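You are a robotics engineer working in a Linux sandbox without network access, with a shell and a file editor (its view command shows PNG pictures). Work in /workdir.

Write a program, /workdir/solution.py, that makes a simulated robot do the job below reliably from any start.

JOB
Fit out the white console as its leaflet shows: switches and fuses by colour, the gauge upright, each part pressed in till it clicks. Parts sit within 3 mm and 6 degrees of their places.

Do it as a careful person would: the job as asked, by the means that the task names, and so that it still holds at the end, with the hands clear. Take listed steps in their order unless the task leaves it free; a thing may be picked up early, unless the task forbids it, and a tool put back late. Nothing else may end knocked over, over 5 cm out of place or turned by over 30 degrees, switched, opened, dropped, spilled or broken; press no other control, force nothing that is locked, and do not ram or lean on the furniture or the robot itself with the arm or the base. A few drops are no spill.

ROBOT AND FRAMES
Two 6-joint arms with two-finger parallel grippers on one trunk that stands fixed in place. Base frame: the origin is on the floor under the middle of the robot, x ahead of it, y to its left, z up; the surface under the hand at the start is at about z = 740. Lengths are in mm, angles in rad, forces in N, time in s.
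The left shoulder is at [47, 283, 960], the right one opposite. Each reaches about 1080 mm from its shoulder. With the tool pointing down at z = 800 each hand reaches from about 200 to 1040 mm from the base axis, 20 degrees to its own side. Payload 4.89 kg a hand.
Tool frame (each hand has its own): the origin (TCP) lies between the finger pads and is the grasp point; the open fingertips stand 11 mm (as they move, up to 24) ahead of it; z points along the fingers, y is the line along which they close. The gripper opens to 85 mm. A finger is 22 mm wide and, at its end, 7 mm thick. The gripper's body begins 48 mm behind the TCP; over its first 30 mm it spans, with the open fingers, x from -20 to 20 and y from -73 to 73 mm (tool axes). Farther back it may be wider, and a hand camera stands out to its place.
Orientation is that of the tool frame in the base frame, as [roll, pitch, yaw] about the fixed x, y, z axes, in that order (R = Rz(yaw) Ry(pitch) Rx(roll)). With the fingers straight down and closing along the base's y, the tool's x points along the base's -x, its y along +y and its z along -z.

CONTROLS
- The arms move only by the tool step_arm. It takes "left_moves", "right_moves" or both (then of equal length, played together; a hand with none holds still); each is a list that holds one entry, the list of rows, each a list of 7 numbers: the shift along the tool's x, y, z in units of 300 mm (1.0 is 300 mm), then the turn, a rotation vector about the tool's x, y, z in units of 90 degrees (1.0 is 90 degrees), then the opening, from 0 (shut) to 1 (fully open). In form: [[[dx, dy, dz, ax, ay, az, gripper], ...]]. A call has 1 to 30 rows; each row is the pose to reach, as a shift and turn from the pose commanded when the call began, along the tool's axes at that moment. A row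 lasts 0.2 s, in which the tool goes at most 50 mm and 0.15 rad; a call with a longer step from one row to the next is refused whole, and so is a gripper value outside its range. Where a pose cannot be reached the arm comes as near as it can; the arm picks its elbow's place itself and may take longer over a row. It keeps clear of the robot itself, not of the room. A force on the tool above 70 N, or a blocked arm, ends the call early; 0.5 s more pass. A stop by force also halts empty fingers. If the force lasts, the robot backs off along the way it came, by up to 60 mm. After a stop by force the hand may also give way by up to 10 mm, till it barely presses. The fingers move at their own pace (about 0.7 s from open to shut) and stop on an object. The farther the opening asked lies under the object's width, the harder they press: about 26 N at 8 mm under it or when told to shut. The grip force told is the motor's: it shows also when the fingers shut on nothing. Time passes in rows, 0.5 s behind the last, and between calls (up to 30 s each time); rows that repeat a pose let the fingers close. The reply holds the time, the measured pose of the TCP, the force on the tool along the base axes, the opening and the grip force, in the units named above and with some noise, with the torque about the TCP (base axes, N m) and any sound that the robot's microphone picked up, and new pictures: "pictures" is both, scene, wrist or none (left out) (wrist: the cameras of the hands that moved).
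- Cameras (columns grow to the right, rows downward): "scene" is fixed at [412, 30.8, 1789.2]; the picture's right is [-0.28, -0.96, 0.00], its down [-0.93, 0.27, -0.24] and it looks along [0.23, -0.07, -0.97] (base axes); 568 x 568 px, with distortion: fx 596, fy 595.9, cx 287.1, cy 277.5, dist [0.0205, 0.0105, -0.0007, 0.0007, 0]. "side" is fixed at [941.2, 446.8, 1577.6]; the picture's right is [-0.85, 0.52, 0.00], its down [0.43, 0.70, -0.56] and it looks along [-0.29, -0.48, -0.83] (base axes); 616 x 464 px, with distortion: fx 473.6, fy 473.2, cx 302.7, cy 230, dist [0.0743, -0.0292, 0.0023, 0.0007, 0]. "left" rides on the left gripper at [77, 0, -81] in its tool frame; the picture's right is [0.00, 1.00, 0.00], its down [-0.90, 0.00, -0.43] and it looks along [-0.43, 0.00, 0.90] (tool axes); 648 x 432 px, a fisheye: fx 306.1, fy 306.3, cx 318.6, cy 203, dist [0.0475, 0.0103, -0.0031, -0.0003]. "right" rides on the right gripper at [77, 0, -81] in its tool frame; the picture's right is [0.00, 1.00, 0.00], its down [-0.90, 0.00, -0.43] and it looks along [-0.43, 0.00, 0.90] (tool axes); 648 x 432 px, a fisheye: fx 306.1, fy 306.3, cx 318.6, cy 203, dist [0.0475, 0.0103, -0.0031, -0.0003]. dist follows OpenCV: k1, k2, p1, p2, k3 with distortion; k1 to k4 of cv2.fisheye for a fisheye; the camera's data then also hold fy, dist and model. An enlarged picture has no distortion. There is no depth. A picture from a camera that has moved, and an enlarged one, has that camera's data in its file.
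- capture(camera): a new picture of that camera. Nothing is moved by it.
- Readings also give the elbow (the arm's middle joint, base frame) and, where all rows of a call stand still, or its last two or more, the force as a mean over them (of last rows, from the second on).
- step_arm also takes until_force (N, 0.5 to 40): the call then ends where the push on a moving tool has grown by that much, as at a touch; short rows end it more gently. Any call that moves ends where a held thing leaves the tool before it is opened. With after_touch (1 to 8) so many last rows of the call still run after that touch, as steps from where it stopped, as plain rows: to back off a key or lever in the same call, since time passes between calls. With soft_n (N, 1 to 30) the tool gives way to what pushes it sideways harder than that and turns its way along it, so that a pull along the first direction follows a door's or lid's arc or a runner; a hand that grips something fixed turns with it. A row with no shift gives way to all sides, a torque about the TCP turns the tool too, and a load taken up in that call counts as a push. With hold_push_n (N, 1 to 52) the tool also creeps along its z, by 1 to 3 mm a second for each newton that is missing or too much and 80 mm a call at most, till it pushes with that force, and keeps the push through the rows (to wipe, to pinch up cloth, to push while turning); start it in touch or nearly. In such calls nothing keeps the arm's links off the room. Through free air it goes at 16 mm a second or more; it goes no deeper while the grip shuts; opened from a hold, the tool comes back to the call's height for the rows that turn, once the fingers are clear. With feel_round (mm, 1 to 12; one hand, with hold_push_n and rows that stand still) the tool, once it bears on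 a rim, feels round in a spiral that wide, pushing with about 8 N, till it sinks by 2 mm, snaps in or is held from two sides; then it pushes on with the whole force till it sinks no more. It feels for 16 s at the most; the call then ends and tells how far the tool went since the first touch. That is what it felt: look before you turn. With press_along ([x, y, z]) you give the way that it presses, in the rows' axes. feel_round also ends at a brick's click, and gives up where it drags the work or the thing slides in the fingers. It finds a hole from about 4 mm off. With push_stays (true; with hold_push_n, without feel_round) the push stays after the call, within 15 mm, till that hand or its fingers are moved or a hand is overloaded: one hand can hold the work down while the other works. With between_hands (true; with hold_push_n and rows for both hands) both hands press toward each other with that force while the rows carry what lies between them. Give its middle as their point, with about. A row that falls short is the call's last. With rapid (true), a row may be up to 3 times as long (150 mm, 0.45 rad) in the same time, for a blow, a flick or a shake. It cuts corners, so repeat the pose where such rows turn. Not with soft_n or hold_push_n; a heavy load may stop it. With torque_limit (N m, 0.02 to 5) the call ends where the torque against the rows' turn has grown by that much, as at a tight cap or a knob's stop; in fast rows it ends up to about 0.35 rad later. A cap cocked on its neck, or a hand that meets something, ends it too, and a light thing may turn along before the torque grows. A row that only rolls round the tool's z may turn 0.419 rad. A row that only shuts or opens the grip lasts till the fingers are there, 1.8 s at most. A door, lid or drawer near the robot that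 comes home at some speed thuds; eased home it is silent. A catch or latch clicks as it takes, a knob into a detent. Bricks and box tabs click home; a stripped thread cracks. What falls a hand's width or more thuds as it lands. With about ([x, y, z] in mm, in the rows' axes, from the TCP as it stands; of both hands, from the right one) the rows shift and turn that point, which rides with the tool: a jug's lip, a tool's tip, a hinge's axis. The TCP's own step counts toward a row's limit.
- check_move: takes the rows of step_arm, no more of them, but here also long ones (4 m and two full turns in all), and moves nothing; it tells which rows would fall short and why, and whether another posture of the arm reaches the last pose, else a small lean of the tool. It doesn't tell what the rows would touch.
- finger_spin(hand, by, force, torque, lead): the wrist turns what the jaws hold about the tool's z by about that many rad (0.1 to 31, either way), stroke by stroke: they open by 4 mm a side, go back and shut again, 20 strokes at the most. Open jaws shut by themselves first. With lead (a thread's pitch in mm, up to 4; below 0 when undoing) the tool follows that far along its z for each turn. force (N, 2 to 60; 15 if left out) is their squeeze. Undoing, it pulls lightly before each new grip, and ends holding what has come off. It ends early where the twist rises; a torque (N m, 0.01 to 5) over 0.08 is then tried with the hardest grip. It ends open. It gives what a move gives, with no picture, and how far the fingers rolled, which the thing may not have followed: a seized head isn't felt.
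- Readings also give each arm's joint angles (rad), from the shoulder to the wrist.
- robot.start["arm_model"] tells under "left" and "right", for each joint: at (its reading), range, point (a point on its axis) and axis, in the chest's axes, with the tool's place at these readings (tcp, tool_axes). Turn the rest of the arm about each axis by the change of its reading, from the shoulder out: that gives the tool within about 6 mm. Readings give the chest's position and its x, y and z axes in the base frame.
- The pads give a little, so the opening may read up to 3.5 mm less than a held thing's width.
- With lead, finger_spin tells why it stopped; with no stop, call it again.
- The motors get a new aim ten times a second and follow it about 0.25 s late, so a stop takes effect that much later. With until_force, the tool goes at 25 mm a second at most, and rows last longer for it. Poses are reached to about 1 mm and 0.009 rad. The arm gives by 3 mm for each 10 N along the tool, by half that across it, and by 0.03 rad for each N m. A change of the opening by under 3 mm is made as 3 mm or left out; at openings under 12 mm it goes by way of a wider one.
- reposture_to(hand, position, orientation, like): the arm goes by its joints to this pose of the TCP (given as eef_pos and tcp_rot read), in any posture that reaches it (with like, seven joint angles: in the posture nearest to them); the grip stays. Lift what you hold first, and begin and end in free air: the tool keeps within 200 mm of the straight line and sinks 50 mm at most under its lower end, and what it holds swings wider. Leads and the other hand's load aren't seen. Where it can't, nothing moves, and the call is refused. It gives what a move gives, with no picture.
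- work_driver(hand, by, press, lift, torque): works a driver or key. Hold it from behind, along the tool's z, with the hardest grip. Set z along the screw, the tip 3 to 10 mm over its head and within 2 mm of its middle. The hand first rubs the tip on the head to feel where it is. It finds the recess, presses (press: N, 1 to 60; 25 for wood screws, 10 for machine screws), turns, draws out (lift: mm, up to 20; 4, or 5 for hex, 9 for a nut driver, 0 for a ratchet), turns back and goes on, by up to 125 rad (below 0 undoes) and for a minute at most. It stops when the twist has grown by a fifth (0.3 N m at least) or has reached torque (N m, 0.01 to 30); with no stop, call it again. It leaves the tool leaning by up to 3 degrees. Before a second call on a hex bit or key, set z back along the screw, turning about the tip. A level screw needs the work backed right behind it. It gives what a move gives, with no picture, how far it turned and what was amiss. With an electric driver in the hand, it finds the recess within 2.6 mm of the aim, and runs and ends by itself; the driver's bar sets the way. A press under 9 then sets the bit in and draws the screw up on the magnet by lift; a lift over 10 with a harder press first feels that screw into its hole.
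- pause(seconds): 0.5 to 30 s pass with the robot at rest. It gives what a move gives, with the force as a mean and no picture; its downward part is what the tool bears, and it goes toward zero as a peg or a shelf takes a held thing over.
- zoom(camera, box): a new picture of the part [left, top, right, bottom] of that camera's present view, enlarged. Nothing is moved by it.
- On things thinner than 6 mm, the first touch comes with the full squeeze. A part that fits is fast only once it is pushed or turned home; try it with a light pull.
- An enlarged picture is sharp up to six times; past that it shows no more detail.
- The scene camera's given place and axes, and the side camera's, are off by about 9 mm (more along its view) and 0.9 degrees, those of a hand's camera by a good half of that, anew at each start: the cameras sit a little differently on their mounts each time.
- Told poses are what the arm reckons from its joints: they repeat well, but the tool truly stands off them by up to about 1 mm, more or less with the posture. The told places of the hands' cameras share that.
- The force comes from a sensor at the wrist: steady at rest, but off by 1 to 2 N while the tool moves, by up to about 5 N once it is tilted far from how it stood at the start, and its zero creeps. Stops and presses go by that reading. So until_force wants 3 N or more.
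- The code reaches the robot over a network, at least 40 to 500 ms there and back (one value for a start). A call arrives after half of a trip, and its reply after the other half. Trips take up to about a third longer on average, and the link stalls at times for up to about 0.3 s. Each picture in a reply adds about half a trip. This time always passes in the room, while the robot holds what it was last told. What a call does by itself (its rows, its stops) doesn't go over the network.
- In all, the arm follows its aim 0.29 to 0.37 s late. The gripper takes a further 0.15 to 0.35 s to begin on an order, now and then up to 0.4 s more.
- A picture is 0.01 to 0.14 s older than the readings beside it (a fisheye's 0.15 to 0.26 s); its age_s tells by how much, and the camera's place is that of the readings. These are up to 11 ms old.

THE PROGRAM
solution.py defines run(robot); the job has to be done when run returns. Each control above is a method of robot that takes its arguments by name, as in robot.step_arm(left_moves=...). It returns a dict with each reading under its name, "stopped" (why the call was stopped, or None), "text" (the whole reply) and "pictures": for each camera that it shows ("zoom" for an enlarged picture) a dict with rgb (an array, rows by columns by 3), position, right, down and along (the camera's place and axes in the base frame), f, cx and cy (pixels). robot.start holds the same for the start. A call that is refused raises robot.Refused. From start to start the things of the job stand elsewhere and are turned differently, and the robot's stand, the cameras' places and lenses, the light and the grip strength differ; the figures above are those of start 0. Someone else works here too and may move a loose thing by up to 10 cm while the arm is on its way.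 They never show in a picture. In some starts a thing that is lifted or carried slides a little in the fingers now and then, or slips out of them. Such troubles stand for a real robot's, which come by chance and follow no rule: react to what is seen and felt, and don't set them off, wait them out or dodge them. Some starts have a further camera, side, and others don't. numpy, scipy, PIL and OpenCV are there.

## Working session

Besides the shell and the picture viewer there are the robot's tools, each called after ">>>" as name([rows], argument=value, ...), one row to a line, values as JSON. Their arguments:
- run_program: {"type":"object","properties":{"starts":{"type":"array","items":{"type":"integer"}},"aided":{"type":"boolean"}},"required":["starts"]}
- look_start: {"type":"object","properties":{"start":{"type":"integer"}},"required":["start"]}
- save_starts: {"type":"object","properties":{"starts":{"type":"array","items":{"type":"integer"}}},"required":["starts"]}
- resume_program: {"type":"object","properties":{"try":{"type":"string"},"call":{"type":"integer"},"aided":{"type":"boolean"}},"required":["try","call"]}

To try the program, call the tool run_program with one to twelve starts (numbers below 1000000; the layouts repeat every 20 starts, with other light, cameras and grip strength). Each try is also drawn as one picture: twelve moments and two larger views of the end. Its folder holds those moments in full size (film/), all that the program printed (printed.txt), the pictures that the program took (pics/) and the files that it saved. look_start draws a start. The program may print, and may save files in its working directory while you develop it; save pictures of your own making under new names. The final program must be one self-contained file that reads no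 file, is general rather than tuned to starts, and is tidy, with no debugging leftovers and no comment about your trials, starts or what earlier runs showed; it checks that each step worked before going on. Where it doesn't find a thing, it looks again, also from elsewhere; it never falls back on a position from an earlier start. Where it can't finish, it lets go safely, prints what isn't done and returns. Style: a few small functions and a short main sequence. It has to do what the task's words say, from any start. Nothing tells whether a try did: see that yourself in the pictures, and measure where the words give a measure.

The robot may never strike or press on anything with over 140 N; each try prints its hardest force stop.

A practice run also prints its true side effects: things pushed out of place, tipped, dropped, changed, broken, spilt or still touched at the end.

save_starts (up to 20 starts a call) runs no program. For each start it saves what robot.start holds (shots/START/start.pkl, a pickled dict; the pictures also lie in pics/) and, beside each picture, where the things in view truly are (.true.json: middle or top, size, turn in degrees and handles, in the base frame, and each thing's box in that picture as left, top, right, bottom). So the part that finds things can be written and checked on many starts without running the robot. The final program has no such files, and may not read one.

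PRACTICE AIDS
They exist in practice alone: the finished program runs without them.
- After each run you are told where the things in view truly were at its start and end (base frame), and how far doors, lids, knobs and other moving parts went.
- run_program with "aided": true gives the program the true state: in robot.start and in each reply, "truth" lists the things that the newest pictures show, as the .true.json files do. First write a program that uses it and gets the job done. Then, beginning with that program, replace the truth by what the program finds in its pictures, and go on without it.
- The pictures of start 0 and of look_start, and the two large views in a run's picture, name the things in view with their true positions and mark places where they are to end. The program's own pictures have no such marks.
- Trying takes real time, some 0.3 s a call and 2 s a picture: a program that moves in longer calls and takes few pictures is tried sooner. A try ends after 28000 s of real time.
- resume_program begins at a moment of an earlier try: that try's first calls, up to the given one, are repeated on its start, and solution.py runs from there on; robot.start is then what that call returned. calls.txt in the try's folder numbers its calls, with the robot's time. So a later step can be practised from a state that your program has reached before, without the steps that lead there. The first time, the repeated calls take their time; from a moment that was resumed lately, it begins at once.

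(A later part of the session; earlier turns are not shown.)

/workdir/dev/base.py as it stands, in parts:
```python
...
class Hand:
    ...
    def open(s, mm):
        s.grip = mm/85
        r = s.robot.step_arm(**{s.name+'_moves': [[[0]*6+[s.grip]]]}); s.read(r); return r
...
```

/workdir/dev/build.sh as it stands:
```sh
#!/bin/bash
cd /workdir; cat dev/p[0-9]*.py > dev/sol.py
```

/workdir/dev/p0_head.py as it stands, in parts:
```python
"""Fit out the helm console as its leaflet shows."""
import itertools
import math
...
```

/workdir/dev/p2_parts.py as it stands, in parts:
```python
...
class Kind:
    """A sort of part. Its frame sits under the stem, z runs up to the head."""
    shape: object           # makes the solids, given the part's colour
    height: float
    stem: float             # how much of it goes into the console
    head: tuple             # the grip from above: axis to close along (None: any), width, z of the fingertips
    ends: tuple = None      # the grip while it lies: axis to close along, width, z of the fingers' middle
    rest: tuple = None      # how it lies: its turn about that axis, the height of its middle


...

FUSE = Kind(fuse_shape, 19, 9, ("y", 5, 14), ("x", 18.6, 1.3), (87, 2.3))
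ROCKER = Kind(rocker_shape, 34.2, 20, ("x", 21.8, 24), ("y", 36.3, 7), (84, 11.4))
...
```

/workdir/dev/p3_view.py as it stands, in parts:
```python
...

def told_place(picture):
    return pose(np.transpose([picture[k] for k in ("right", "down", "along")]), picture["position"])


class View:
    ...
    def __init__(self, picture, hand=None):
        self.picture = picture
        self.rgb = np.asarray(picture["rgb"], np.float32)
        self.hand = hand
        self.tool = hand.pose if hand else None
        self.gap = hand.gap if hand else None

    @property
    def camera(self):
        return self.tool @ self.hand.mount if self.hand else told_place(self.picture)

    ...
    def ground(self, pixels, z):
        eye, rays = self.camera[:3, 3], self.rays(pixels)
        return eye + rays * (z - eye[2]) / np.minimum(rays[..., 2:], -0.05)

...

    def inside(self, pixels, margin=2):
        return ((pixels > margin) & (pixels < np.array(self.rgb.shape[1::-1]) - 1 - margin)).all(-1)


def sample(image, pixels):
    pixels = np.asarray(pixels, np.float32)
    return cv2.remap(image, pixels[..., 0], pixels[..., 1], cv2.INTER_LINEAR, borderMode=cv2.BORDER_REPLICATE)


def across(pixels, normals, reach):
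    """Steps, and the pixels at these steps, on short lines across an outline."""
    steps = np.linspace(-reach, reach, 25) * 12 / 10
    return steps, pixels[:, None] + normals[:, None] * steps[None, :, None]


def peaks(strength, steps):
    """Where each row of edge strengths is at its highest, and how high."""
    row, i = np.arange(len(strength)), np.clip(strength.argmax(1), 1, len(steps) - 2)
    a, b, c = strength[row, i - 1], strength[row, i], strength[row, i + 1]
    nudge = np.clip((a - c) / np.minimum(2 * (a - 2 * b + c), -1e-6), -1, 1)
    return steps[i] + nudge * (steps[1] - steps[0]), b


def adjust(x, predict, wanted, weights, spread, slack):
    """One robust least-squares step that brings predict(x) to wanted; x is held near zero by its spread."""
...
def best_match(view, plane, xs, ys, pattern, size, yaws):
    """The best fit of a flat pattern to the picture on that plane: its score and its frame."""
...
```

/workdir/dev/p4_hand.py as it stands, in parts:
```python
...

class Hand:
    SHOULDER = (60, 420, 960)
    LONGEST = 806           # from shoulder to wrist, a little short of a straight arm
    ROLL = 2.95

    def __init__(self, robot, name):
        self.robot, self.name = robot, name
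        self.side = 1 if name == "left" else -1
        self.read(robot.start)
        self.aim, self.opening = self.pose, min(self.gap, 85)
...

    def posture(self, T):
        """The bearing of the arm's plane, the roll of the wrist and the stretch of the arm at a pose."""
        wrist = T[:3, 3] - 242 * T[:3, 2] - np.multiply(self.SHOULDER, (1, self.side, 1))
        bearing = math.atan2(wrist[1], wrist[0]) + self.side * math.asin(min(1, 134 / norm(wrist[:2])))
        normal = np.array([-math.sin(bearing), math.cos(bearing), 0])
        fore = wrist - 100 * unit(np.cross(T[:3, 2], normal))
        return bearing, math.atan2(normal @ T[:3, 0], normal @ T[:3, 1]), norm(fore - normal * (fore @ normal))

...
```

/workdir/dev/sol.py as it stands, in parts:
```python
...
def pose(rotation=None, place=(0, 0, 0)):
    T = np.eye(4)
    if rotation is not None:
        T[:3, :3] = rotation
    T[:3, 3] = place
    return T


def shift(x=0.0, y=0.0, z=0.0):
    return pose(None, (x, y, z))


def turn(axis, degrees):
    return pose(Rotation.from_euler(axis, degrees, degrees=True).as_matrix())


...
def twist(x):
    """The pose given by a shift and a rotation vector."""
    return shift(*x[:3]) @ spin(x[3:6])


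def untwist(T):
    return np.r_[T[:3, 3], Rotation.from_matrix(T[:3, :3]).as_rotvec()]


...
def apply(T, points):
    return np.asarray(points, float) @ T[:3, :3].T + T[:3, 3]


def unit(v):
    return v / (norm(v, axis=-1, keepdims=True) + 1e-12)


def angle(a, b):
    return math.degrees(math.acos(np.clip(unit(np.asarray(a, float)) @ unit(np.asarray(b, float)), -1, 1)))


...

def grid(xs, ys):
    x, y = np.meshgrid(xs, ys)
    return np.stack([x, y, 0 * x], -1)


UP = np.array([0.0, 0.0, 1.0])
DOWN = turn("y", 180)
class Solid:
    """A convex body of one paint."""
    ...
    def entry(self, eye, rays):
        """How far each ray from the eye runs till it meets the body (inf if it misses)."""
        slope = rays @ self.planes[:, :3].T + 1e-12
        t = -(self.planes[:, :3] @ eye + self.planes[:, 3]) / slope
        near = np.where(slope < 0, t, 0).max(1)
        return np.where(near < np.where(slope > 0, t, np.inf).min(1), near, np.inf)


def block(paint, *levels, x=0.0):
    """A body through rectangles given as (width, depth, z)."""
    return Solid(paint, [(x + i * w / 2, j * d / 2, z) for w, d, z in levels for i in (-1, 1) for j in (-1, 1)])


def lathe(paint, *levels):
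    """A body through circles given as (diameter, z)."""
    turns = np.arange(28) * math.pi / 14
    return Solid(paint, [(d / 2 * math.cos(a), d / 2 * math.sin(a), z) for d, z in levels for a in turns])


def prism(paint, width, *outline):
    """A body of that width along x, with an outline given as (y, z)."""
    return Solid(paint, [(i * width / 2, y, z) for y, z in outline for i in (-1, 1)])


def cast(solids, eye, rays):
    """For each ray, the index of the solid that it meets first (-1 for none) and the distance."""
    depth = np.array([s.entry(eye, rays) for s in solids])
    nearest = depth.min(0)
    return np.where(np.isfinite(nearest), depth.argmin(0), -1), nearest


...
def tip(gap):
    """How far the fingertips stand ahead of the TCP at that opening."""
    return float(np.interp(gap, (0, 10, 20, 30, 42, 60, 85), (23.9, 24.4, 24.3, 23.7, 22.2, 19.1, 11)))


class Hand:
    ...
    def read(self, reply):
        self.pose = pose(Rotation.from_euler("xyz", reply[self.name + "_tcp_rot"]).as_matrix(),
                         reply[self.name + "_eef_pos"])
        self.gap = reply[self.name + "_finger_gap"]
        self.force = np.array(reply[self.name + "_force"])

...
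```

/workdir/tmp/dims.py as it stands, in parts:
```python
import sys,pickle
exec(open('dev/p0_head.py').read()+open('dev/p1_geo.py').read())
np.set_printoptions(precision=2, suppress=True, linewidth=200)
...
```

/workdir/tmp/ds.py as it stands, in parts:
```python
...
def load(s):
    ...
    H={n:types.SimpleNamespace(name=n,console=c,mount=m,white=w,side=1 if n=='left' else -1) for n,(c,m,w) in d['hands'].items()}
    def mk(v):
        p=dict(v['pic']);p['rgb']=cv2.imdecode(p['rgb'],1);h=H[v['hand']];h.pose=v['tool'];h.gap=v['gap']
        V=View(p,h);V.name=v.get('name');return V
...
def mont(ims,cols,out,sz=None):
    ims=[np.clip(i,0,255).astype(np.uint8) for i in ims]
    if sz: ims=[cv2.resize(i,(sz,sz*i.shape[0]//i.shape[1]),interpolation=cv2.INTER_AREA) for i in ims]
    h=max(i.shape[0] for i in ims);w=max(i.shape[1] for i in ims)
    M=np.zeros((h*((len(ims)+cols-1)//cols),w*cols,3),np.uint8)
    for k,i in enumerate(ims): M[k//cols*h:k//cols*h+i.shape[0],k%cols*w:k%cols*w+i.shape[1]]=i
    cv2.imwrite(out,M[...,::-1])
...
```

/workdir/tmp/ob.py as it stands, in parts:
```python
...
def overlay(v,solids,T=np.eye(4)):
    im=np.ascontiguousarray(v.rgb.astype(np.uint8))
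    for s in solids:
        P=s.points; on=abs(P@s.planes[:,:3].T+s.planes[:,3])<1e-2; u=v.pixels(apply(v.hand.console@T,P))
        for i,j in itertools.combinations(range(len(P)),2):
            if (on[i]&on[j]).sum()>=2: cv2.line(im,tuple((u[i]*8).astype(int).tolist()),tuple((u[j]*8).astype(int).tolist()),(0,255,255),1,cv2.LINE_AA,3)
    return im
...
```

View /workdir/tmp/a.png

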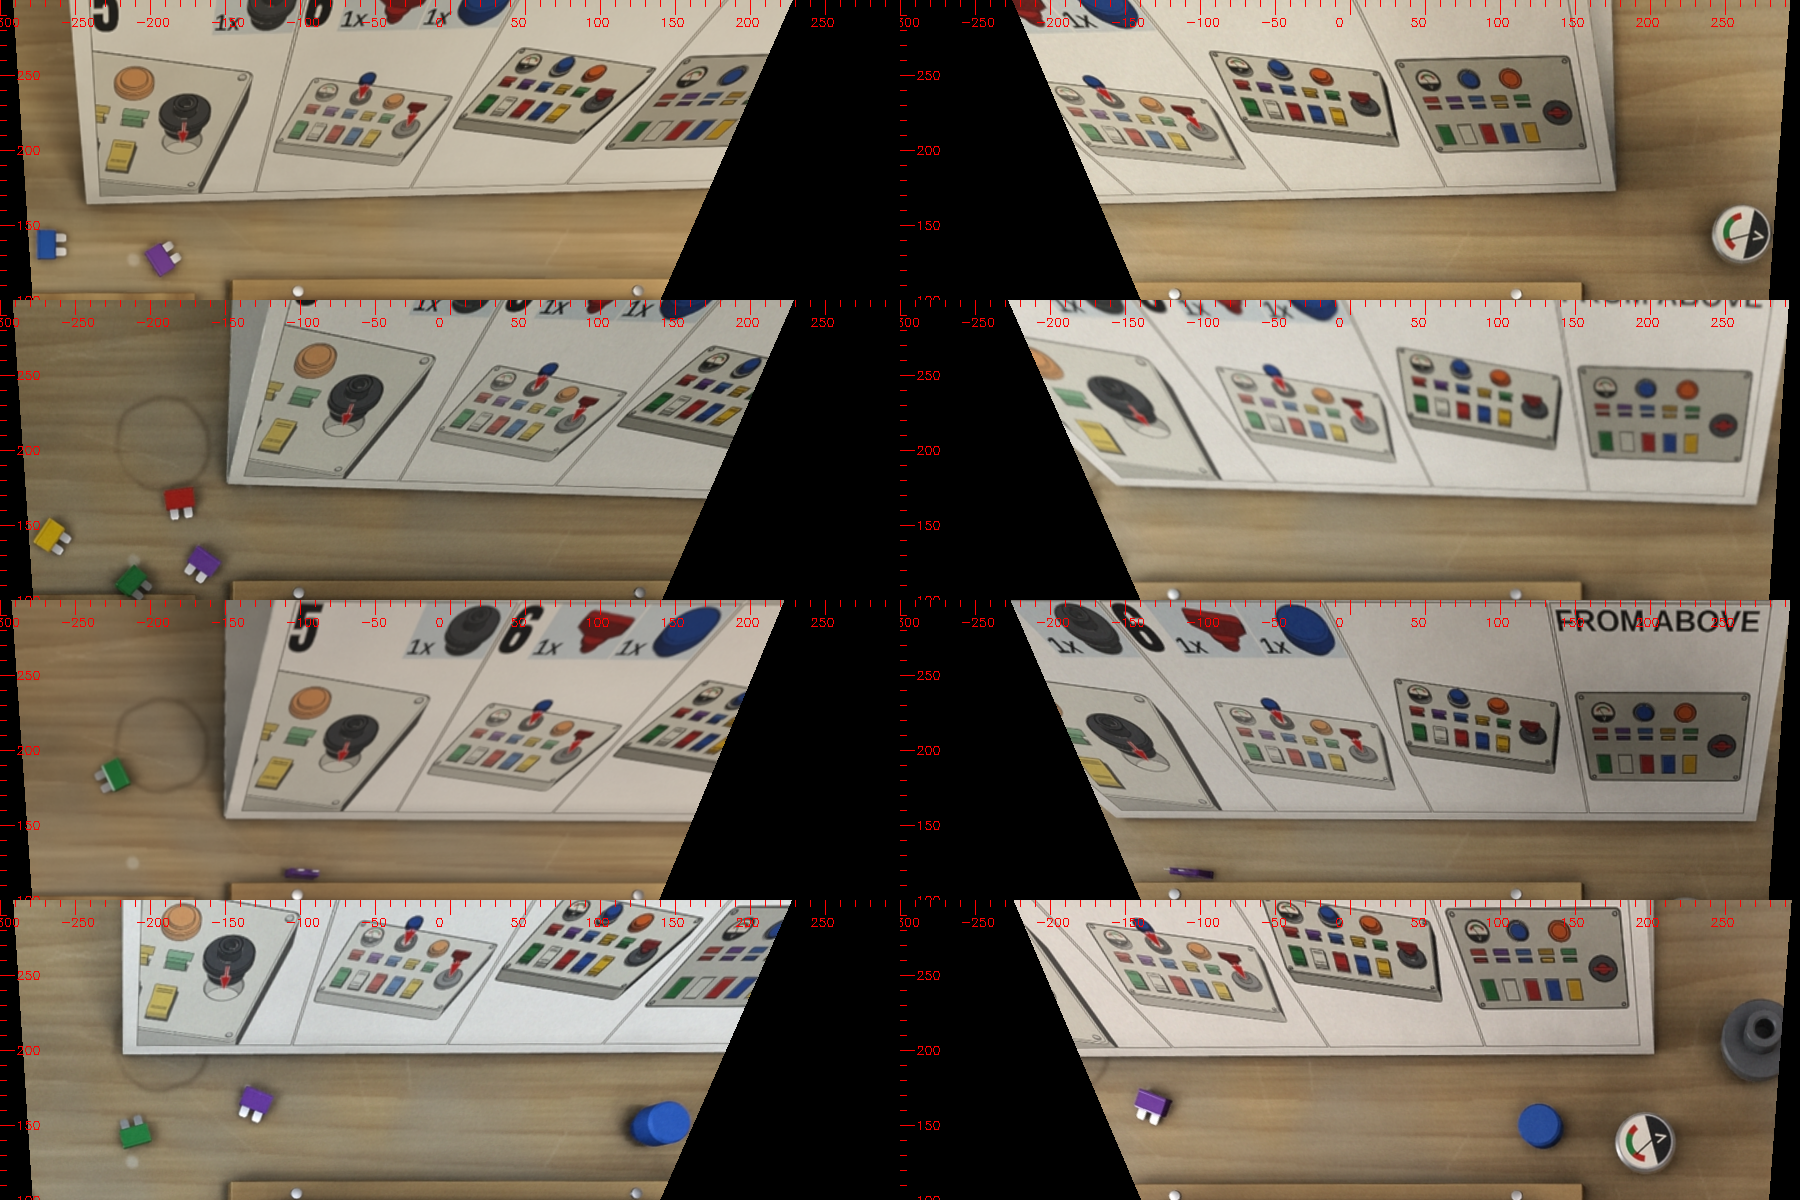

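```bash
cd /workdir; cp dev/sol.py dev/sol_old.py
python - <<'E'
s=open('dev/p1_geo.py').read()
i=s.index('def cast(')
s=s[:i]+'''class Thing:
    """Solids that keep together, and their place."""

    def __init__(self, solids, place=None):
        self.solids, self.pose = solids, place
        self.points = np.concatenate([s.points for s in solids])
        self.middle = (self.points.min(0) + self.points.max(0)) / 2
        self.radius = norm(self.points - self.middle, axis=1).max()

    def cast(self, eye, rays, place=None):
        """For each ray, the index of the solid that it meets first (-1 for none) and the distance."""
        local = inv(self.pose if place is None else place)
        eye, rays = apply(local, eye), rays @ local[:3, :3].T
        near = norm(np.cross(self.middle - eye, rays), axis=1) < self.radius
        depth = np.full((len(self.solids), len(rays)), np.inf)
        if near.any():
            depth[:, near] = [s.entry(eye, rays[near]) for s in self.solids]
        return np.where(np.isfinite(depth.min(0)), depth.argmin(0), -1), depth.min(0)
'''
s=s.replace('''def block(paint, *levels, x=0.0):
    """A body through rectangles given as (width, depth, z)."""
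    return Solid(paint, [(x + i * w / 2, j * d / 2, z) for w, d, z in levels for i in (-1, 1) for j in (-1, 1)])''','''def block(paint, *levels, x=0.0, y=0.0):
    """A body through rectangles given as (width, depth, z)."""
    return Solid(paint, [(x + i * w / 2, y + j * d / 2, z) for w, d, z in levels for i in (-1, 1) for j in (-1, 1)])''')
s=s.replace('''def lathe(paint, *levels):
    """A body through circles given as (diameter, z)."""
    turns = np.arange(28) * math.pi / 14
    return Solid(paint, [(d / 2 * math.cos(a), d / 2 * math.sin(a), z) for d, z in levels for a in turns])''','''def lathe(paint, *levels, x=0.0, y=0.0):
    """A body through circles given as (diameter, z)."""
    turns = np.arange(28) * math.pi / 14
    return Solid(paint, [(x + d / 2 * math.cos(a), y + d / 2 * math.sin(a), z) for d, z in levels for a in turns])''')
s=s.replace('''def grid(xs, ys):''','''def ramp(value, zero, one):
    return np.clip((value - zero) / (one - zero), 0, 1)


def grid(xs, ys):''')
open('dev/p1_geo.py','w').write(s)
E
cat > tmp/gr.py <<'E'
exec(open('tmp/ob.py').read().split("if __name__")[0])
def fingers(gap):
    g, t = gap / 2, tip(gap)
    def both(paint,width,*outline): return [prism(paint,width,*[(s*(g+y),t+z) for y,z in outline]) for s in(-1,1)]
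    return (both("black",22,(0,0),(7.5,0),(7.5,-37.5),(0,-37.5))+both("black",15,(7,-5),(13.5,-7),(14.5,-36),(7,-36))
      +both("black",39,(1,-38),(16,-36),(32,-47),(32,-85),(-8,-75))+[block("black",(40,100,-48),(76,100,-75),(76,76,-150))])
d=load(25);ims=[]
for v in (d['cal'][1],d['cal'][5]):
    ims.append(overlay(v,fingers(v.gap),inv(v.hand.console)@v.tool))
L=pickle.load(open('runs/004_start0/log.pkl','rb')); print(set(l['tag'] for l in L), L[0].keys())
mont(ims,2,'tmp/a.png')
E
python tmp/gr.py; ls runs/00[235]_start0/pics | head -60
```

```text
{'blue rocker switch', 'yellow fuse', 'black power outlet', 'hand', 'grey battery switch', 'red battery key', 'leaf', 'console', 'white rocker switch', 'blue dust cap', 'orange horn button', 'volt gauge'} dict_keys(['tag', 'hand', 'T', 'q', 'gap', 'pic', 'truth'])
runs/002_start0/pics:
000_left.json
000_left.png
000_right.json
000_right.png
000_scene.json
000_scene.png
000_side.json
000_side.png
001_zoom.json
001_zoom.png
002_zoom.json
002_zoom.png
003_zoom.json
003_zoom.png
004_zoom.json
004_zoom.png
005_zoom.json
005_zoom.png
006_zoom.json
006_zoom.png
007_zoom.json
007_zoom.png
008_zoom.json
008_zoom.png

runs/003_start0/pics:
000_left.json
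000_left.png
000_right.json
000_right.png
000_scene.json
000_scene.png
000_side.json
000_side.png
002_right.json
002_right.png
003_zoom.json
003_zoom.png
006_right.json
006_right.png
007_zoom.json
007_zoom.png
009_right.json
009_right.png
010_zoom.json
010_zoom.png
014_right.json
014_right.png
015_zoom.json
015_zoom.png
017_right.json
017_right.png
018_zoom.json
018_zoom.png
024_zoom.json
024_zoom.png
029_zoom.json
029_zoom.png
034_zoom.json
```

View /workdir/tmp/a.png

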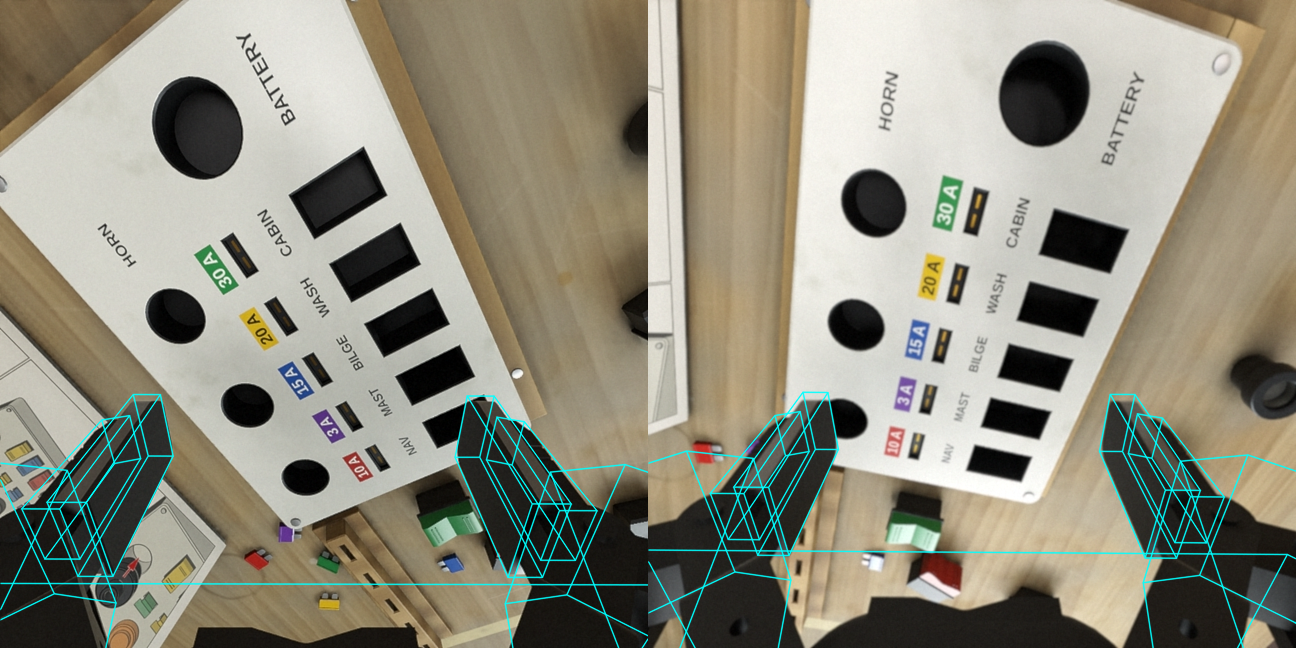

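```bash
cd /workdir; python - <<'E'
s=open('dev/p2_parts.py').read()
s=s.replace('''    ends: tuple = None      # the grip while it lies: axis to close along, width, z of the fingers' middle
    rest: tuple = None      # how it lies: its turn about that axis, the height of its middle
''','''    ends: tuple             # the grip while it lies: axis to close along, width, z of the fingers' edge
    rest: float = 80        # its tilt about that axis while it lies
    repeat: int = 180       # it looks the same after this turn (0: after any)
''')
i=s.index('FUSE = Kind')
s=s[:i]+'''FUSE = Kind(fuse_shape, 19, 9, ("y", 5, 14), ("x", 18.6, 12), 87)
ROCKER = Kind(rocker_shape, 34.2, 20, ("x", 21.8, 24), ("y", 36.3, 18), 84)
KEY = Kind(key_shape, 34.8, 13, ("y", 5.8, 20), ("x", 33.6, 35), 109)
GAUGE = Kind(gauge_shape, 31, 20, (None, 37, 21.5), ("x", 28.3, 18), repeat=360)
OUTLET = Kind(outlet_shape, 32, 20, (None, 35.8, 22), ("x", 28.3, 18), repeat=0)
HORN = Kind(horn_shape, 35, 20, (None, 34.8, 21.5), ("x", 28.3, 18), repeat=0)
BATTERY = Kind(battery_shape, 47, 22, (None, 22, 33.5), ("x", 36.2, 20), repeat=0)
CAP = Kind(cap_shape, 19.5, 8, (None, 27, 9.5), ("x", 27, 16), repeat=0)

# The console's frame lies on its top: x to the right, y away from the user.
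CONSOLE_HEIGHT = 40
COLUMNS = [-100 + 37 * i for i in range(5)]
SLOTS = [(x, -45, 23.3, 39) for x in COLUMNS] + [(x, 10, 21.9, 7.7) for x in COLUMNS]
BORES = [(-91, 58, 15.65), (-26, 58, 15.65), (39, 58, 15.65), (101, -6, 19.35)]
FUSE_COLOURS = ("red", "purple", "blue", "yellow", "green")
ROCKER_COLOURS = ("green", "white", "red", "blue", "yellow")


class Part(Thing):
    """A part to be fitted, with its seat in the console's frame."""

    def __init__(self, name, kind, colour, x, y, z=0.0):
        super().__init__(kind.shape(colour))
        self.name, self.kind, self.colour = f"{colour} {name}", kind, colour
        self.seat = shift(x, y, z - kind.stem)
        self.fitted = False

    def resting(self, rotation):
        """The pose in which it rests, turned so, with its middle over the origin."""
        T = rotation @ shift(*-self.middle)
        return shift(z=-apply(T, self.points)[:, 2].min()) @ T


def parts_list():
    """The parts, in the steps of the leaflet."""
    left, middle, right, large = (bore[:2] for bore in BORES)
    return [[Part("fuse", FUSE, c, x, 10) for c, x in zip(FUSE_COLOURS, COLUMNS)],
            [Part("rocker", ROCKER, c, x, -45) for c, x in zip(ROCKER_COLOURS, COLUMNS)],
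            [Part("gauge", GAUGE, "white", *left), Part("outlet", OUTLET, "black", *middle),
             Part("horn button", HORN, "orange", *right)],
            [Part("battery switch", BATTERY, "grey", *large)],
            [Part("key", KEY, "red", *large, BATTERY.height - BATTERY.stem),
             Part("cap", CAP, "blue", *middle, OUTLET.height - OUTLET.stem)]]


def console_shape():
    """The console with its holes and labels, its wooden frame and the key's holder."""
    return [block("white", (268, 178, -CONSOLE_HEIGHT), (268, 178, 0), y=6),
            block("wood", (300, 210, -CONSOLE_HEIGHT), (300, 210, -25), y=6),
            block("wood", (37, 37, -CONSOLE_HEIGHT), (37, 37, -23), x=294, y=-19),
            *(block("black", (w, d, -1), (w, d, 0.1), x=x, y=y) for x, y, w, d in SLOTS),
            *(lathe("black", (2 * r, -1), (2 * r, 0.1), x=x, y=y) for x, y, r in BORES),
            *(block(c, (25, 12, -1), (25, 12, 0.1), x=x, y=25) for c, x in zip(FUSE_COLOURS, COLUMNS))]


def rack_shape():
    return [block("wood", (200, 44, -20), (200, 44, -14)), block("wood", (200, 18, -20), (200, 18, 0))]


def leaflet_shape():
    """A tent, in layers, with its frame on the middle of the front edge."""
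    return [prism("any", 424, *((y, z) for z in (low, low + 10) for y in (0.58 * z, 196 - 0.17 * z)))
            for low in range(0, 260, 10)]
'''
open('dev/p2_parts.py','w').write(s)

s=open('dev/p3_view.py').read()
s=s.replace('''        self.gap = hand.gap if hand else None
''','''        self.grippers = [h.gripper() for h in (hand, hand.other)] if hand else []
        self.maps = {}
''')
s=s.replace('''    def inside(self''','''    @functools.cached_property
    def tints(self):
        """Hue, saturation, and brightness as against the wood nearby."""
        hue, sat, value = cv2.split(cv2.cvtColor(cv2.GaussianBlur(self.rgb / self.hand.white, (0, 0), 0.8)
                                                 .astype(np.float32), cv2.COLOR_RGB2HSV))
        wood = ((abs(hue - 36) < 9) & (abs(sat - 0.36) < 0.15) & (value > 45)).astype(np.float32) + 1e-4
        total, share = (cv2.resize(cv2.GaussianBlur(cv2.resize(m, (40, 40), interpolation=cv2.INTER_AREA), (0, 0), 5),
                                   hue.shape[::-1]) for m in (wood * value, wood))
        return hue, sat, value * (share + 0.01) / (total + 0.01 * 125)

    def likeness(self, paint):
        """How well each pixel goes with that paint, from 0 to 1."""
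        if paint not in self.maps:
            hue, sat, light = self.tints
            if paint in HUES:
                middle, span, least = HUES[paint]
                like = ramp(abs((hue - middle + 180) % 360 - 180), span + 4, span) * ramp(sat, least - 0.12, least)
            else:
                like = ramp(sat, 0.22, 0.14)
                like = {"metal": like, "white": like * ramp(light, 0.85, 1.2),
                        "grey": np.maximum(like * ramp(light, 1.1, 0.9), ramp(light, 0.45, 0.3) / 2),
                        "black": np.maximum(like * ramp(light, 0.8, 0.6), ramp(light, 0.45, 0.3))}[paint]
            self.maps[paint] = like.astype(np.float32)
        return self.maps[paint]

    def inside(self''')
s=s.replace('''def told_place(''','''# The middle of the hue, how far it may be off, and the saturation that is enough.
HUES = {"red": (1, 11, 0.42), "orange": (21, 7, 0.58), "yellow": (52, 10, 0.58),
        "green": (130, 35, 0.35), "blue": (220, 16, 0.38), "purple": (272, 20, 0.32)}


def told_place(''')
open('dev/p3_view.py','w').write(s)
s=open('dev/p0_head.py').read().replace('import itertools','import functools\nimport itertools').replace(', field','')
open('dev/p0_head.py','w').write(s)
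s=open('dev/p4_hand.py').read()
s=s.replace('''class Hand:
''','''@functools.cache
def gripper_shape(gap):
    """The pads, their brackets, the links and the body of a gripper, in its tool frame."""
    def both(width, *outline):
        return [prism("black", width, *((s * (gap / 2 + y), tip(gap) + z) for y, z in outline)) for s in (-1, 1)]

    return [*both(22, (0, 0), (7.5, 0), (7.5, -37.5), (0, -37.5)), *both(15, (7, -5), (13.5, -7), (14.5, -36), (7, -36)),
            *both(39, (1, -38), (16, -36), (32, -47), (32, -85), (-8, -75)),
            block("black", (40, 128, -48), (76, 128, -78), (76, 76, -150))]


class Hand:
''')
s=s.replace('''    def posture(self''','''    def gripper(self):
        return Thing(gripper_shape(round(self.gap)), self.pose)

    def posture(self''')
open('dev/p4_hand.py','w').write(s)
E
cat > dev/p6_find.py <<'E'


# ---------------------------------------------------------------- finding the parts

def nearest(things, eye, rays):
    return np.min([thing.cast(eye, rays)[1] for thing in things], 0)


def outline(part, T, view, things):
    """Points of the part's outline that the view shows, in its frame: points, image normals and paints."""
    eye = view.camera[:3, 3]
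    step = max(5.0, part.radius * view.scale(apply(T, part.middle)) / 14)
    found = []
    for k, solid in enumerate(part.solids):
        corners = view.pixels(apply(T, solid.points))
        hull = cv2.convexHull(corners.astype(np.float32), returnPoints=False)[:, 0]
        for a, b in zip(hull, np.roll(hull, -1)):
            count = int(norm(corners[b] - corners[a]) / step + 0.7)
            found += [(k, *(solid.points[a] + t * (solid.points[b] - solid.points[a])),
                       *unit(corners[b] - corners[a])[::-1] * (1, -1)) for t in (np.arange(count) + 0.5) / max(count, 1)]
    found = np.array(found)
    paints = np.array([s.paint for s in part.solids] + [""])
    paint, points, normals = paints[found[:, 0].astype(int)], found[:, 1:4], found[:, 4:]
    pixels, away = view.pixels(apply(T, points)), norm(apply(T, points) - eye, axis=1)
    inner, outer = view.rays(pixels - 1.5 * normals), view.rays(pixels + 3 * normals)
    keep = view.inside(pixels, 5) & (paints[part.cast(eye, inner, T)[0]] == paint)
    keep &= (paints[part.cast(eye, outer, T)[0]] != paint) & (part.cast(eye, view.rays(pixels), T)[1] > away - 0.5)
    keep &= nearest(things + view.grippers, eye, outer) > away - 0.3
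    keep &= (paint != "black") | np.isinf(nearest(view.grippers, eye, outer))
    return points[keep], normals[keep], paint[keep]


def edge_offsets(view, pixels, normals, paints, reach):
    """How far off each point of an outline the picture has the edge of that paint, and how clearly."""
    steps, lines = across(pixels, normals, reach)
    shade = np.sqrt(sample(view.rgb, lines))
    like = np.zeros(lines.shape[:2], np.float32)
    for paint in set(paints):
        like[paints == paint] = sample(view.likeness(paint), lines[paints == paint])
    fall = np.maximum(like[:, :-4] - like[:, 4:], 0)
    change = norm(shade[:, 4:] - shade[:, :-4], axis=2)
    offset, strength = peaks((0.15 * like[:, :-4] + fall) * change * (1 - 0.4 * (steps[2:-2] / reach) ** 2), steps[2:-2])
    return offset, np.minimum(strength / 1.5, 1)


def refine(part, T, views, things, spread, axes=None, reaches=(3.5, 2.5, 1.8, 1.2, 1, 1)):
    """Move the part's pose, within the spread along and about these axes, till its outline meets the views."""
    frame = pose(axes, apply(T, part.middle))
    x = np.zeros(6)

    def moved(x):
        return frame @ twist(x) @ inv(frame) @ T

    for reach in reaches:
        seen, offsets, weights = [], [], []
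        for view in views:
            points, normals, paints = outline(part, moved(x), view, things)
            if len(points):
                scale = view.scale(frame[:3, 3])
                pixels = view.pixels(apply(moved(x), points))
                offset, weight = edge_offsets(view, pixels, normals, paints, max(reach * scale, 4))
                seen.append((view, points, pixels, normals / scale))
                offsets.append(offset / scale)
                weights.append(weight * 4)
        if not seen:
            break
        x = adjust(x, lambda y: np.concatenate([((v.pixels(apply(moved(y), p)) - u) * n).sum(1) for v, p, u, n in seen]),
                   np.concatenate(offsets), np.concatenate(weights), np.array(spread, float), reach / 3)
    return moved(x)


class Patch:
    """The pixels round a spot in a view, for trying poses of a part against them."""

    def __init__(self, part, view, centre, scale, things, blob=None):
        span = np.linspace(-1, 1, 41) * part.radius * scale * (1.1 if blob is None else 1.6)
        pixels = (grid(span, span)[..., :2] + centre).reshape(-1, 2)
        self.pixels = pixels[view.inside(pixels, 0)]
        self.part, self.eye, self.rays = part, view.camera[:3, 3], view.rays(self.pixels)
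        self.cover = nearest(things + view.grippers, self.eye, self.rays)
        row, column = self.pixels.round().astype(int).T[::-1]
        self.like = np.array([view.likeness(s.paint)[row, column] for s in part.solids])
        self.blob = np.zeros(len(row), bool) if blob is None else blob[row, column]

    def shown(self, T):
        index, depth = self.part.cast(self.eye, self.rays, T)
        return np.where(depth < self.cover, index, -1)

    def agreement(self, T):
        """How many pixels bear the pose out, and how many have a say."""
        index = self.shown(T)
        on = np.flatnonzero(index >= 0)
        return self.like[index[on], on].sum(), len(on) + (self.blob & (index < 0)).sum()


def agreement(part, T, views, things):
    """The share of the part that shows its paints in the views, were it at that pose."""
    middle = apply(T, part.middle)
    counts = [Patch(part, v, v.pixels(middle), v.scale(middle), things).agreement(T)
              for v in views if v.inside(v.pixels(middle))]
    return sum(c[0] for c in counts) / (sum(c[1] for c in counts) + 5)


def blobs(part, view, things, table):
    """The spots of about the part's size that show its paints, and that no known thing accounts for."""
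    for paint in {part.colour, "black"} if part.colour == "white" else {part.colour}:
        mask = (view.likeness(paint) > 0.5).astype(np.uint8)
        for thing in things + view.grippers:
            for solid in thing.solids:
                if isinstance(thing, Part) or solid.paint in (paint, "any") or thing in view.grippers:
                    corners = np.clip(view.pixels(apply(thing.pose, solid.points)), -3000, 3000).astype(np.int32)
                    cv2.fillConvexPoly(mask, cv2.convexHull(corners), 0)
                    cv2.polylines(mask, [cv2.convexHull(corners)], True, 0, 3)
        count, labels, stats, centres = cv2.connectedComponentsWithStats(
            cv2.morphologyEx(mask, cv2.MORPH_OPEN, np.ones((3, 3))))
        for i in range(1, count):
            scale = view.scale(view.ground(centres[i], table))
            size, area = stats[i, 2:4].max() / scale / part.radius, stats[i, 4] / (scale * part.radius) ** 2
            if 0.6 < size < 3 and area > 0.12 and view.inside(centres[i], part.radius * scale / 2):
                yield paint, labels == i, centres[i], scale


def ways_to_rest(part):
    """Poses in which the part may be found on a level top."""
    kind = part.kind
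    axis = kind.ends[0]
    lies = [(turn(axis, 0), kind.repeat), (turn(axis, kind.rest), 360), (turn(axis, 180), kind.repeat % 360)]
    if kind is ROCKER:
        lies.append((turn("x", 82), 360))
    return [turn("z", yaw) @ part.resting(lie) for lie, span in lies for yaw in range(0, span or 1, 15)]


def guesses(part, view, things, table):
    """For each spot in the view that may be the part: how well it fits, and the pose that fits best."""
    for paint, blob, centre, scale in blobs(part, view, things, table):
        patch = Patch(part, view, centre, scale, things, blob)
        painted = np.array([s.paint == paint for s in part.solids] + [False])
        ray = view.rays(centre[None])
        level = max(table, patch.eye[2] + ray[0, 2] * nearest([t for t in things if not isinstance(t, Part)], patch.eye, ray)[0])
        tried = []
        for rest, z in itertools.product(ways_to_rest(part), {table, level}):
            T = shift(z=z) @ rest
            height = apply(T, part.middle)[2]
            T = shift(*view.ground(centre, height)[:2]) @ T
            mine = painted[part.cast(patch.eye, patch.rays, T)[0]]
            if mine.any():
                T = shift(*view.ground(centre, height) - view.ground(patch.pixels[mine].mean(0), height)) @ T
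                good, count = patch.agreement(T)
                tried.append((good / (count + 5), T))
        for share, T in sorted(tried, key=lambda t: -t[0])[:2]:
            if share > 0.45:
                T = refine(part, T, [view], things, ON_TOP, reaches=(3.5, 2, 1.2))
                good, count = patch.agreement(T)
                yield good / (count + 5), T


ON_TOP = (5, 5, 0.01, 1e-4, 1e-4, 0.3)
ANY_WAY = (5, 5, 5, 0.25, 0.25, 0.3)
E
dev/build.sh
python - <<'E'
s=open('/workdir/tmp/ds.py').read()
s=s.replace("    def mk(v):","""    for n,h in H.items():
        h.other=H['left' if n=='right' else 'right']
        h.gripper=(lambda h=h: Thing(gripper_shape(round(h.gap)),h.pose))
    def mk(v):""").replace("h.gap=v['gap']","h.gap=v['gap'];h.other.pose=shift(430,-430*h.side,1000)@DOWN;h.other.gap=85")
s+='''
def tname(p):
    n=p.name
    return {'white gauge':'volt gauge','black outlet':'black power outlet','red key':'red battery key','blue cap':'blue dust cap'}.get(n,n+' switch' if 'rocker' in n else n)
'''
open('/workdir/tmp/ds.py','w').write(s)
E
cat > tmp/f2.py <<'E'
exec(open('tmp/ob.py').read().split("if __name__")[0])
import time
def rack_pattern(x,y): return ~((abs((x+20)%40-20)<10.5)&(abs(y)<3)),(abs(x)<98)&(abs(y)<8)
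def corner_pattern(x,y): return (x>0)&(y>0),(abs(y)<20)&(x>-30)
def fixtures(d):
    K=d['H']['left'].console; v=d['survey']
    a,R=best_match(v[0],K@shift(z=-20),np.arange(-560,-60,1.5),np.arange(-150,330,1.5),rack_pattern,102,range(-30,31,2))
    b,L=best_match(v[1],K@shift(z=-40),np.arange(-450,150,2.),np.arange(-20,400,2.),corner_pattern,150,range(-8,9,2))
    return [Thing(console_shape(),K),Thing(rack_shape(),R),Thing(leaflet_shape(),L@shift(210))],(a,b,untwist(inv(K)@R)[[0,1,5]],untwist(inv(K)@L)[[0,1,5]])
if __name__=='__main__':
  for s in map(int,sys.argv[1:]):
    d=load(s);t0=time.time();F,info=fixtures(d);print(s,info,time.time()-t0)
    P=sum(parts_list(),[]);table=F[0].pose[2,3]-40
    order=sorted(P,key=lambda p:(p.kind is FUSE,p.colour in('white','grey','black'),p.colour=='black',-p.radius))
    things=list(F)
    for p in order:
        t0=time.time();G=sorted((g for v in d['survey'] for g in guesses(p,v,things,table)),key=lambda g:-g[0])
        t=d['T'][tname(p)];c=np.array(t['centre'])
        if not G: print('  ',p.name,'NONE');continue
        far=[g[0] for g in G if norm(apply(g[1],p.middle)-c)>20]
        sh,T=G[0];p.pose=T;things.append(p)
        print(f"   {p.name:20s} {sh:.2f} false {max(far,default=0):.2f} err {apply(T,p.middle)-c} tilt {angle(T[:3,2],UP):.0f}/{t['tilt']} {time.time()-t0:.1f}s")
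E
python tmp/f2.py 38 26
```

```text
38 (0.7817174792289734, 0.8899051547050476, array([-272.,   81.,   -0.]), array([-64., 154.,  -0.])) 0.6614391803741455
   green rocker         0.93 false 0.00 err [-0.49  0.57  0.31] tilt 84/84 1.5s
   red rocker           0.92 false 0.52 err [-0.1   0.48  0.31] tilt 84/84 0.9s
   blue rocker          0.91 false 0.50 err [-0.44  0.35  0.49] tilt 0/0 0.9s
   yellow rocker        0.92 false 0.56 err [-0.5  -0.17  0.31] tilt 84/84 0.5s
   red key              0.94 false 0.00 err [0.34 0.08 0.8 ] tilt 109/109 0.5s
   orange horn button   0.90 false 0.00 err [-0.29  0.22  0.89] tilt 0/0 1.6s
   blue cap             0.97 false 0.00 err [0.25 0.26 0.14] tilt 0/0 0.5s
   grey battery switch  0.97 false 0.79 err [ 0.42 -0.59  0.94] tilt 0/0 13.9s
   white rocker         0.91 false 0.83 err [-1.   -0.31  0.31] tilt 84/84 5.1s
   white gauge          0.81 false 0.81 err [ 86.13 675.75   2.84] tilt 80/0 5.1s
   black outlet         0.64 false 0.58 err [-6.42 -0.97  0.44] tilt 0/0 1.2s
   red fuse             0.73 false 0.00 err [-0.83 -1.06  8.05] tilt 0/0 0.3s
   purple fuse          0.63 false 0.58 err [-1.19 -4.15  0.89] tilt 0/180 0.7s
   blue fuse            0.91 false 0.00 err [-0.75 -0.31  0.55] tilt 87/87 0.6s
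   yellow fuse          0.88 false 0.53 err [-0.74  1.15 -2.45] tilt 87/107 0.7s
   green fuse           0.89 false 0.00 err [-0.55 -0.19  0.55] tilt 87/87 0.7s
26 (0.8396315574645996, 0.9141127467155457, array([-324.5 ,   49.5 ,   -0.03]), array([-220.,  196.,   -0.])) 0.7793140411376953
   green rocker         0.95 false 0.00 err [ 0.63  1.17 -0.94] tilt 84/84 1.1s
   red rocker           0.95 false 0.52 err [ 0.26  0.63 -0.94] tilt 84/84 1.3s
   blue rocker          0.92 false 0.54 err [ 0.47  0.76 -0.75] tilt 0/0 1.4s
   yellow rocker        0.89 false 0.00 err [-0.36  0.32 -0.94] tilt 84/84 0.5s
   red key              0.93 false 0.51 err [ 0.08  0.98 -0.45] tilt 109/108 0.6s
   orange horn button   0.89 false 0.00 err [ 1.15  0.36 -0.35] tilt 0/0 0.6s
   blue cap             0.97 false 0.45 err [ 0.04  0.62 -1.1 ] tilt 0/0 0.4s
   grey battery switch  0.97 false 0.87 err [ 0.56  0.62 -0.3 ] tilt 0/0 14.1s
   white rocker         0.96 false 0.71 err [ 1.71  0.37 -0.94] tilt 84/84 6.0s
   white gauge          0.81 false 0.79 err [ 0.51  0.35 -0.3 ] tilt 0/0 6.5s
   black outlet         0.94 false 0.00 err [ 0.42  0.45 -0.8 ] tilt 0/0 1.1s
   red fuse             0.92 false 0.00 err [-0.55  1.2  -0.7 ] tilt 87/87 0.2s
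   purple fuse          0.92 false 0.54 err [-0.19  1.11 -0.7 ] tilt 87/87 0.7s
   blue fuse            0.92 false 0.00 err [-0.53  1.01 -0.7 ] tilt 87/87 0.2s
   yellow fuse          0.90 false 0.00 err [-0.64  1.64 -0.7 ] tilt 87/87 0.2s
   green fuse           0.92 false 0.00 err [ 0.51  0.77 -0.7 ] tilt 87/87 0.4s
```

```bash
cd /workdir; cat > tmp/f3.py <<'E'
exec(open('tmp/f2.py').read().split("if __name__=='__main__':\n  for s")[0])
ims=[]
for s,vi in ((38,5),(26,5),(25,4)):
    d=load(s);v=d['survey'][vi]
    ims+=[v.rgb]+[np.dstack([v.likeness(p)*255]*3) for p in('black','grey','white')]
mont(ims,4,'tmp/a.png',480)
E
python tmp/f3.py
```

```text
(no output)
```

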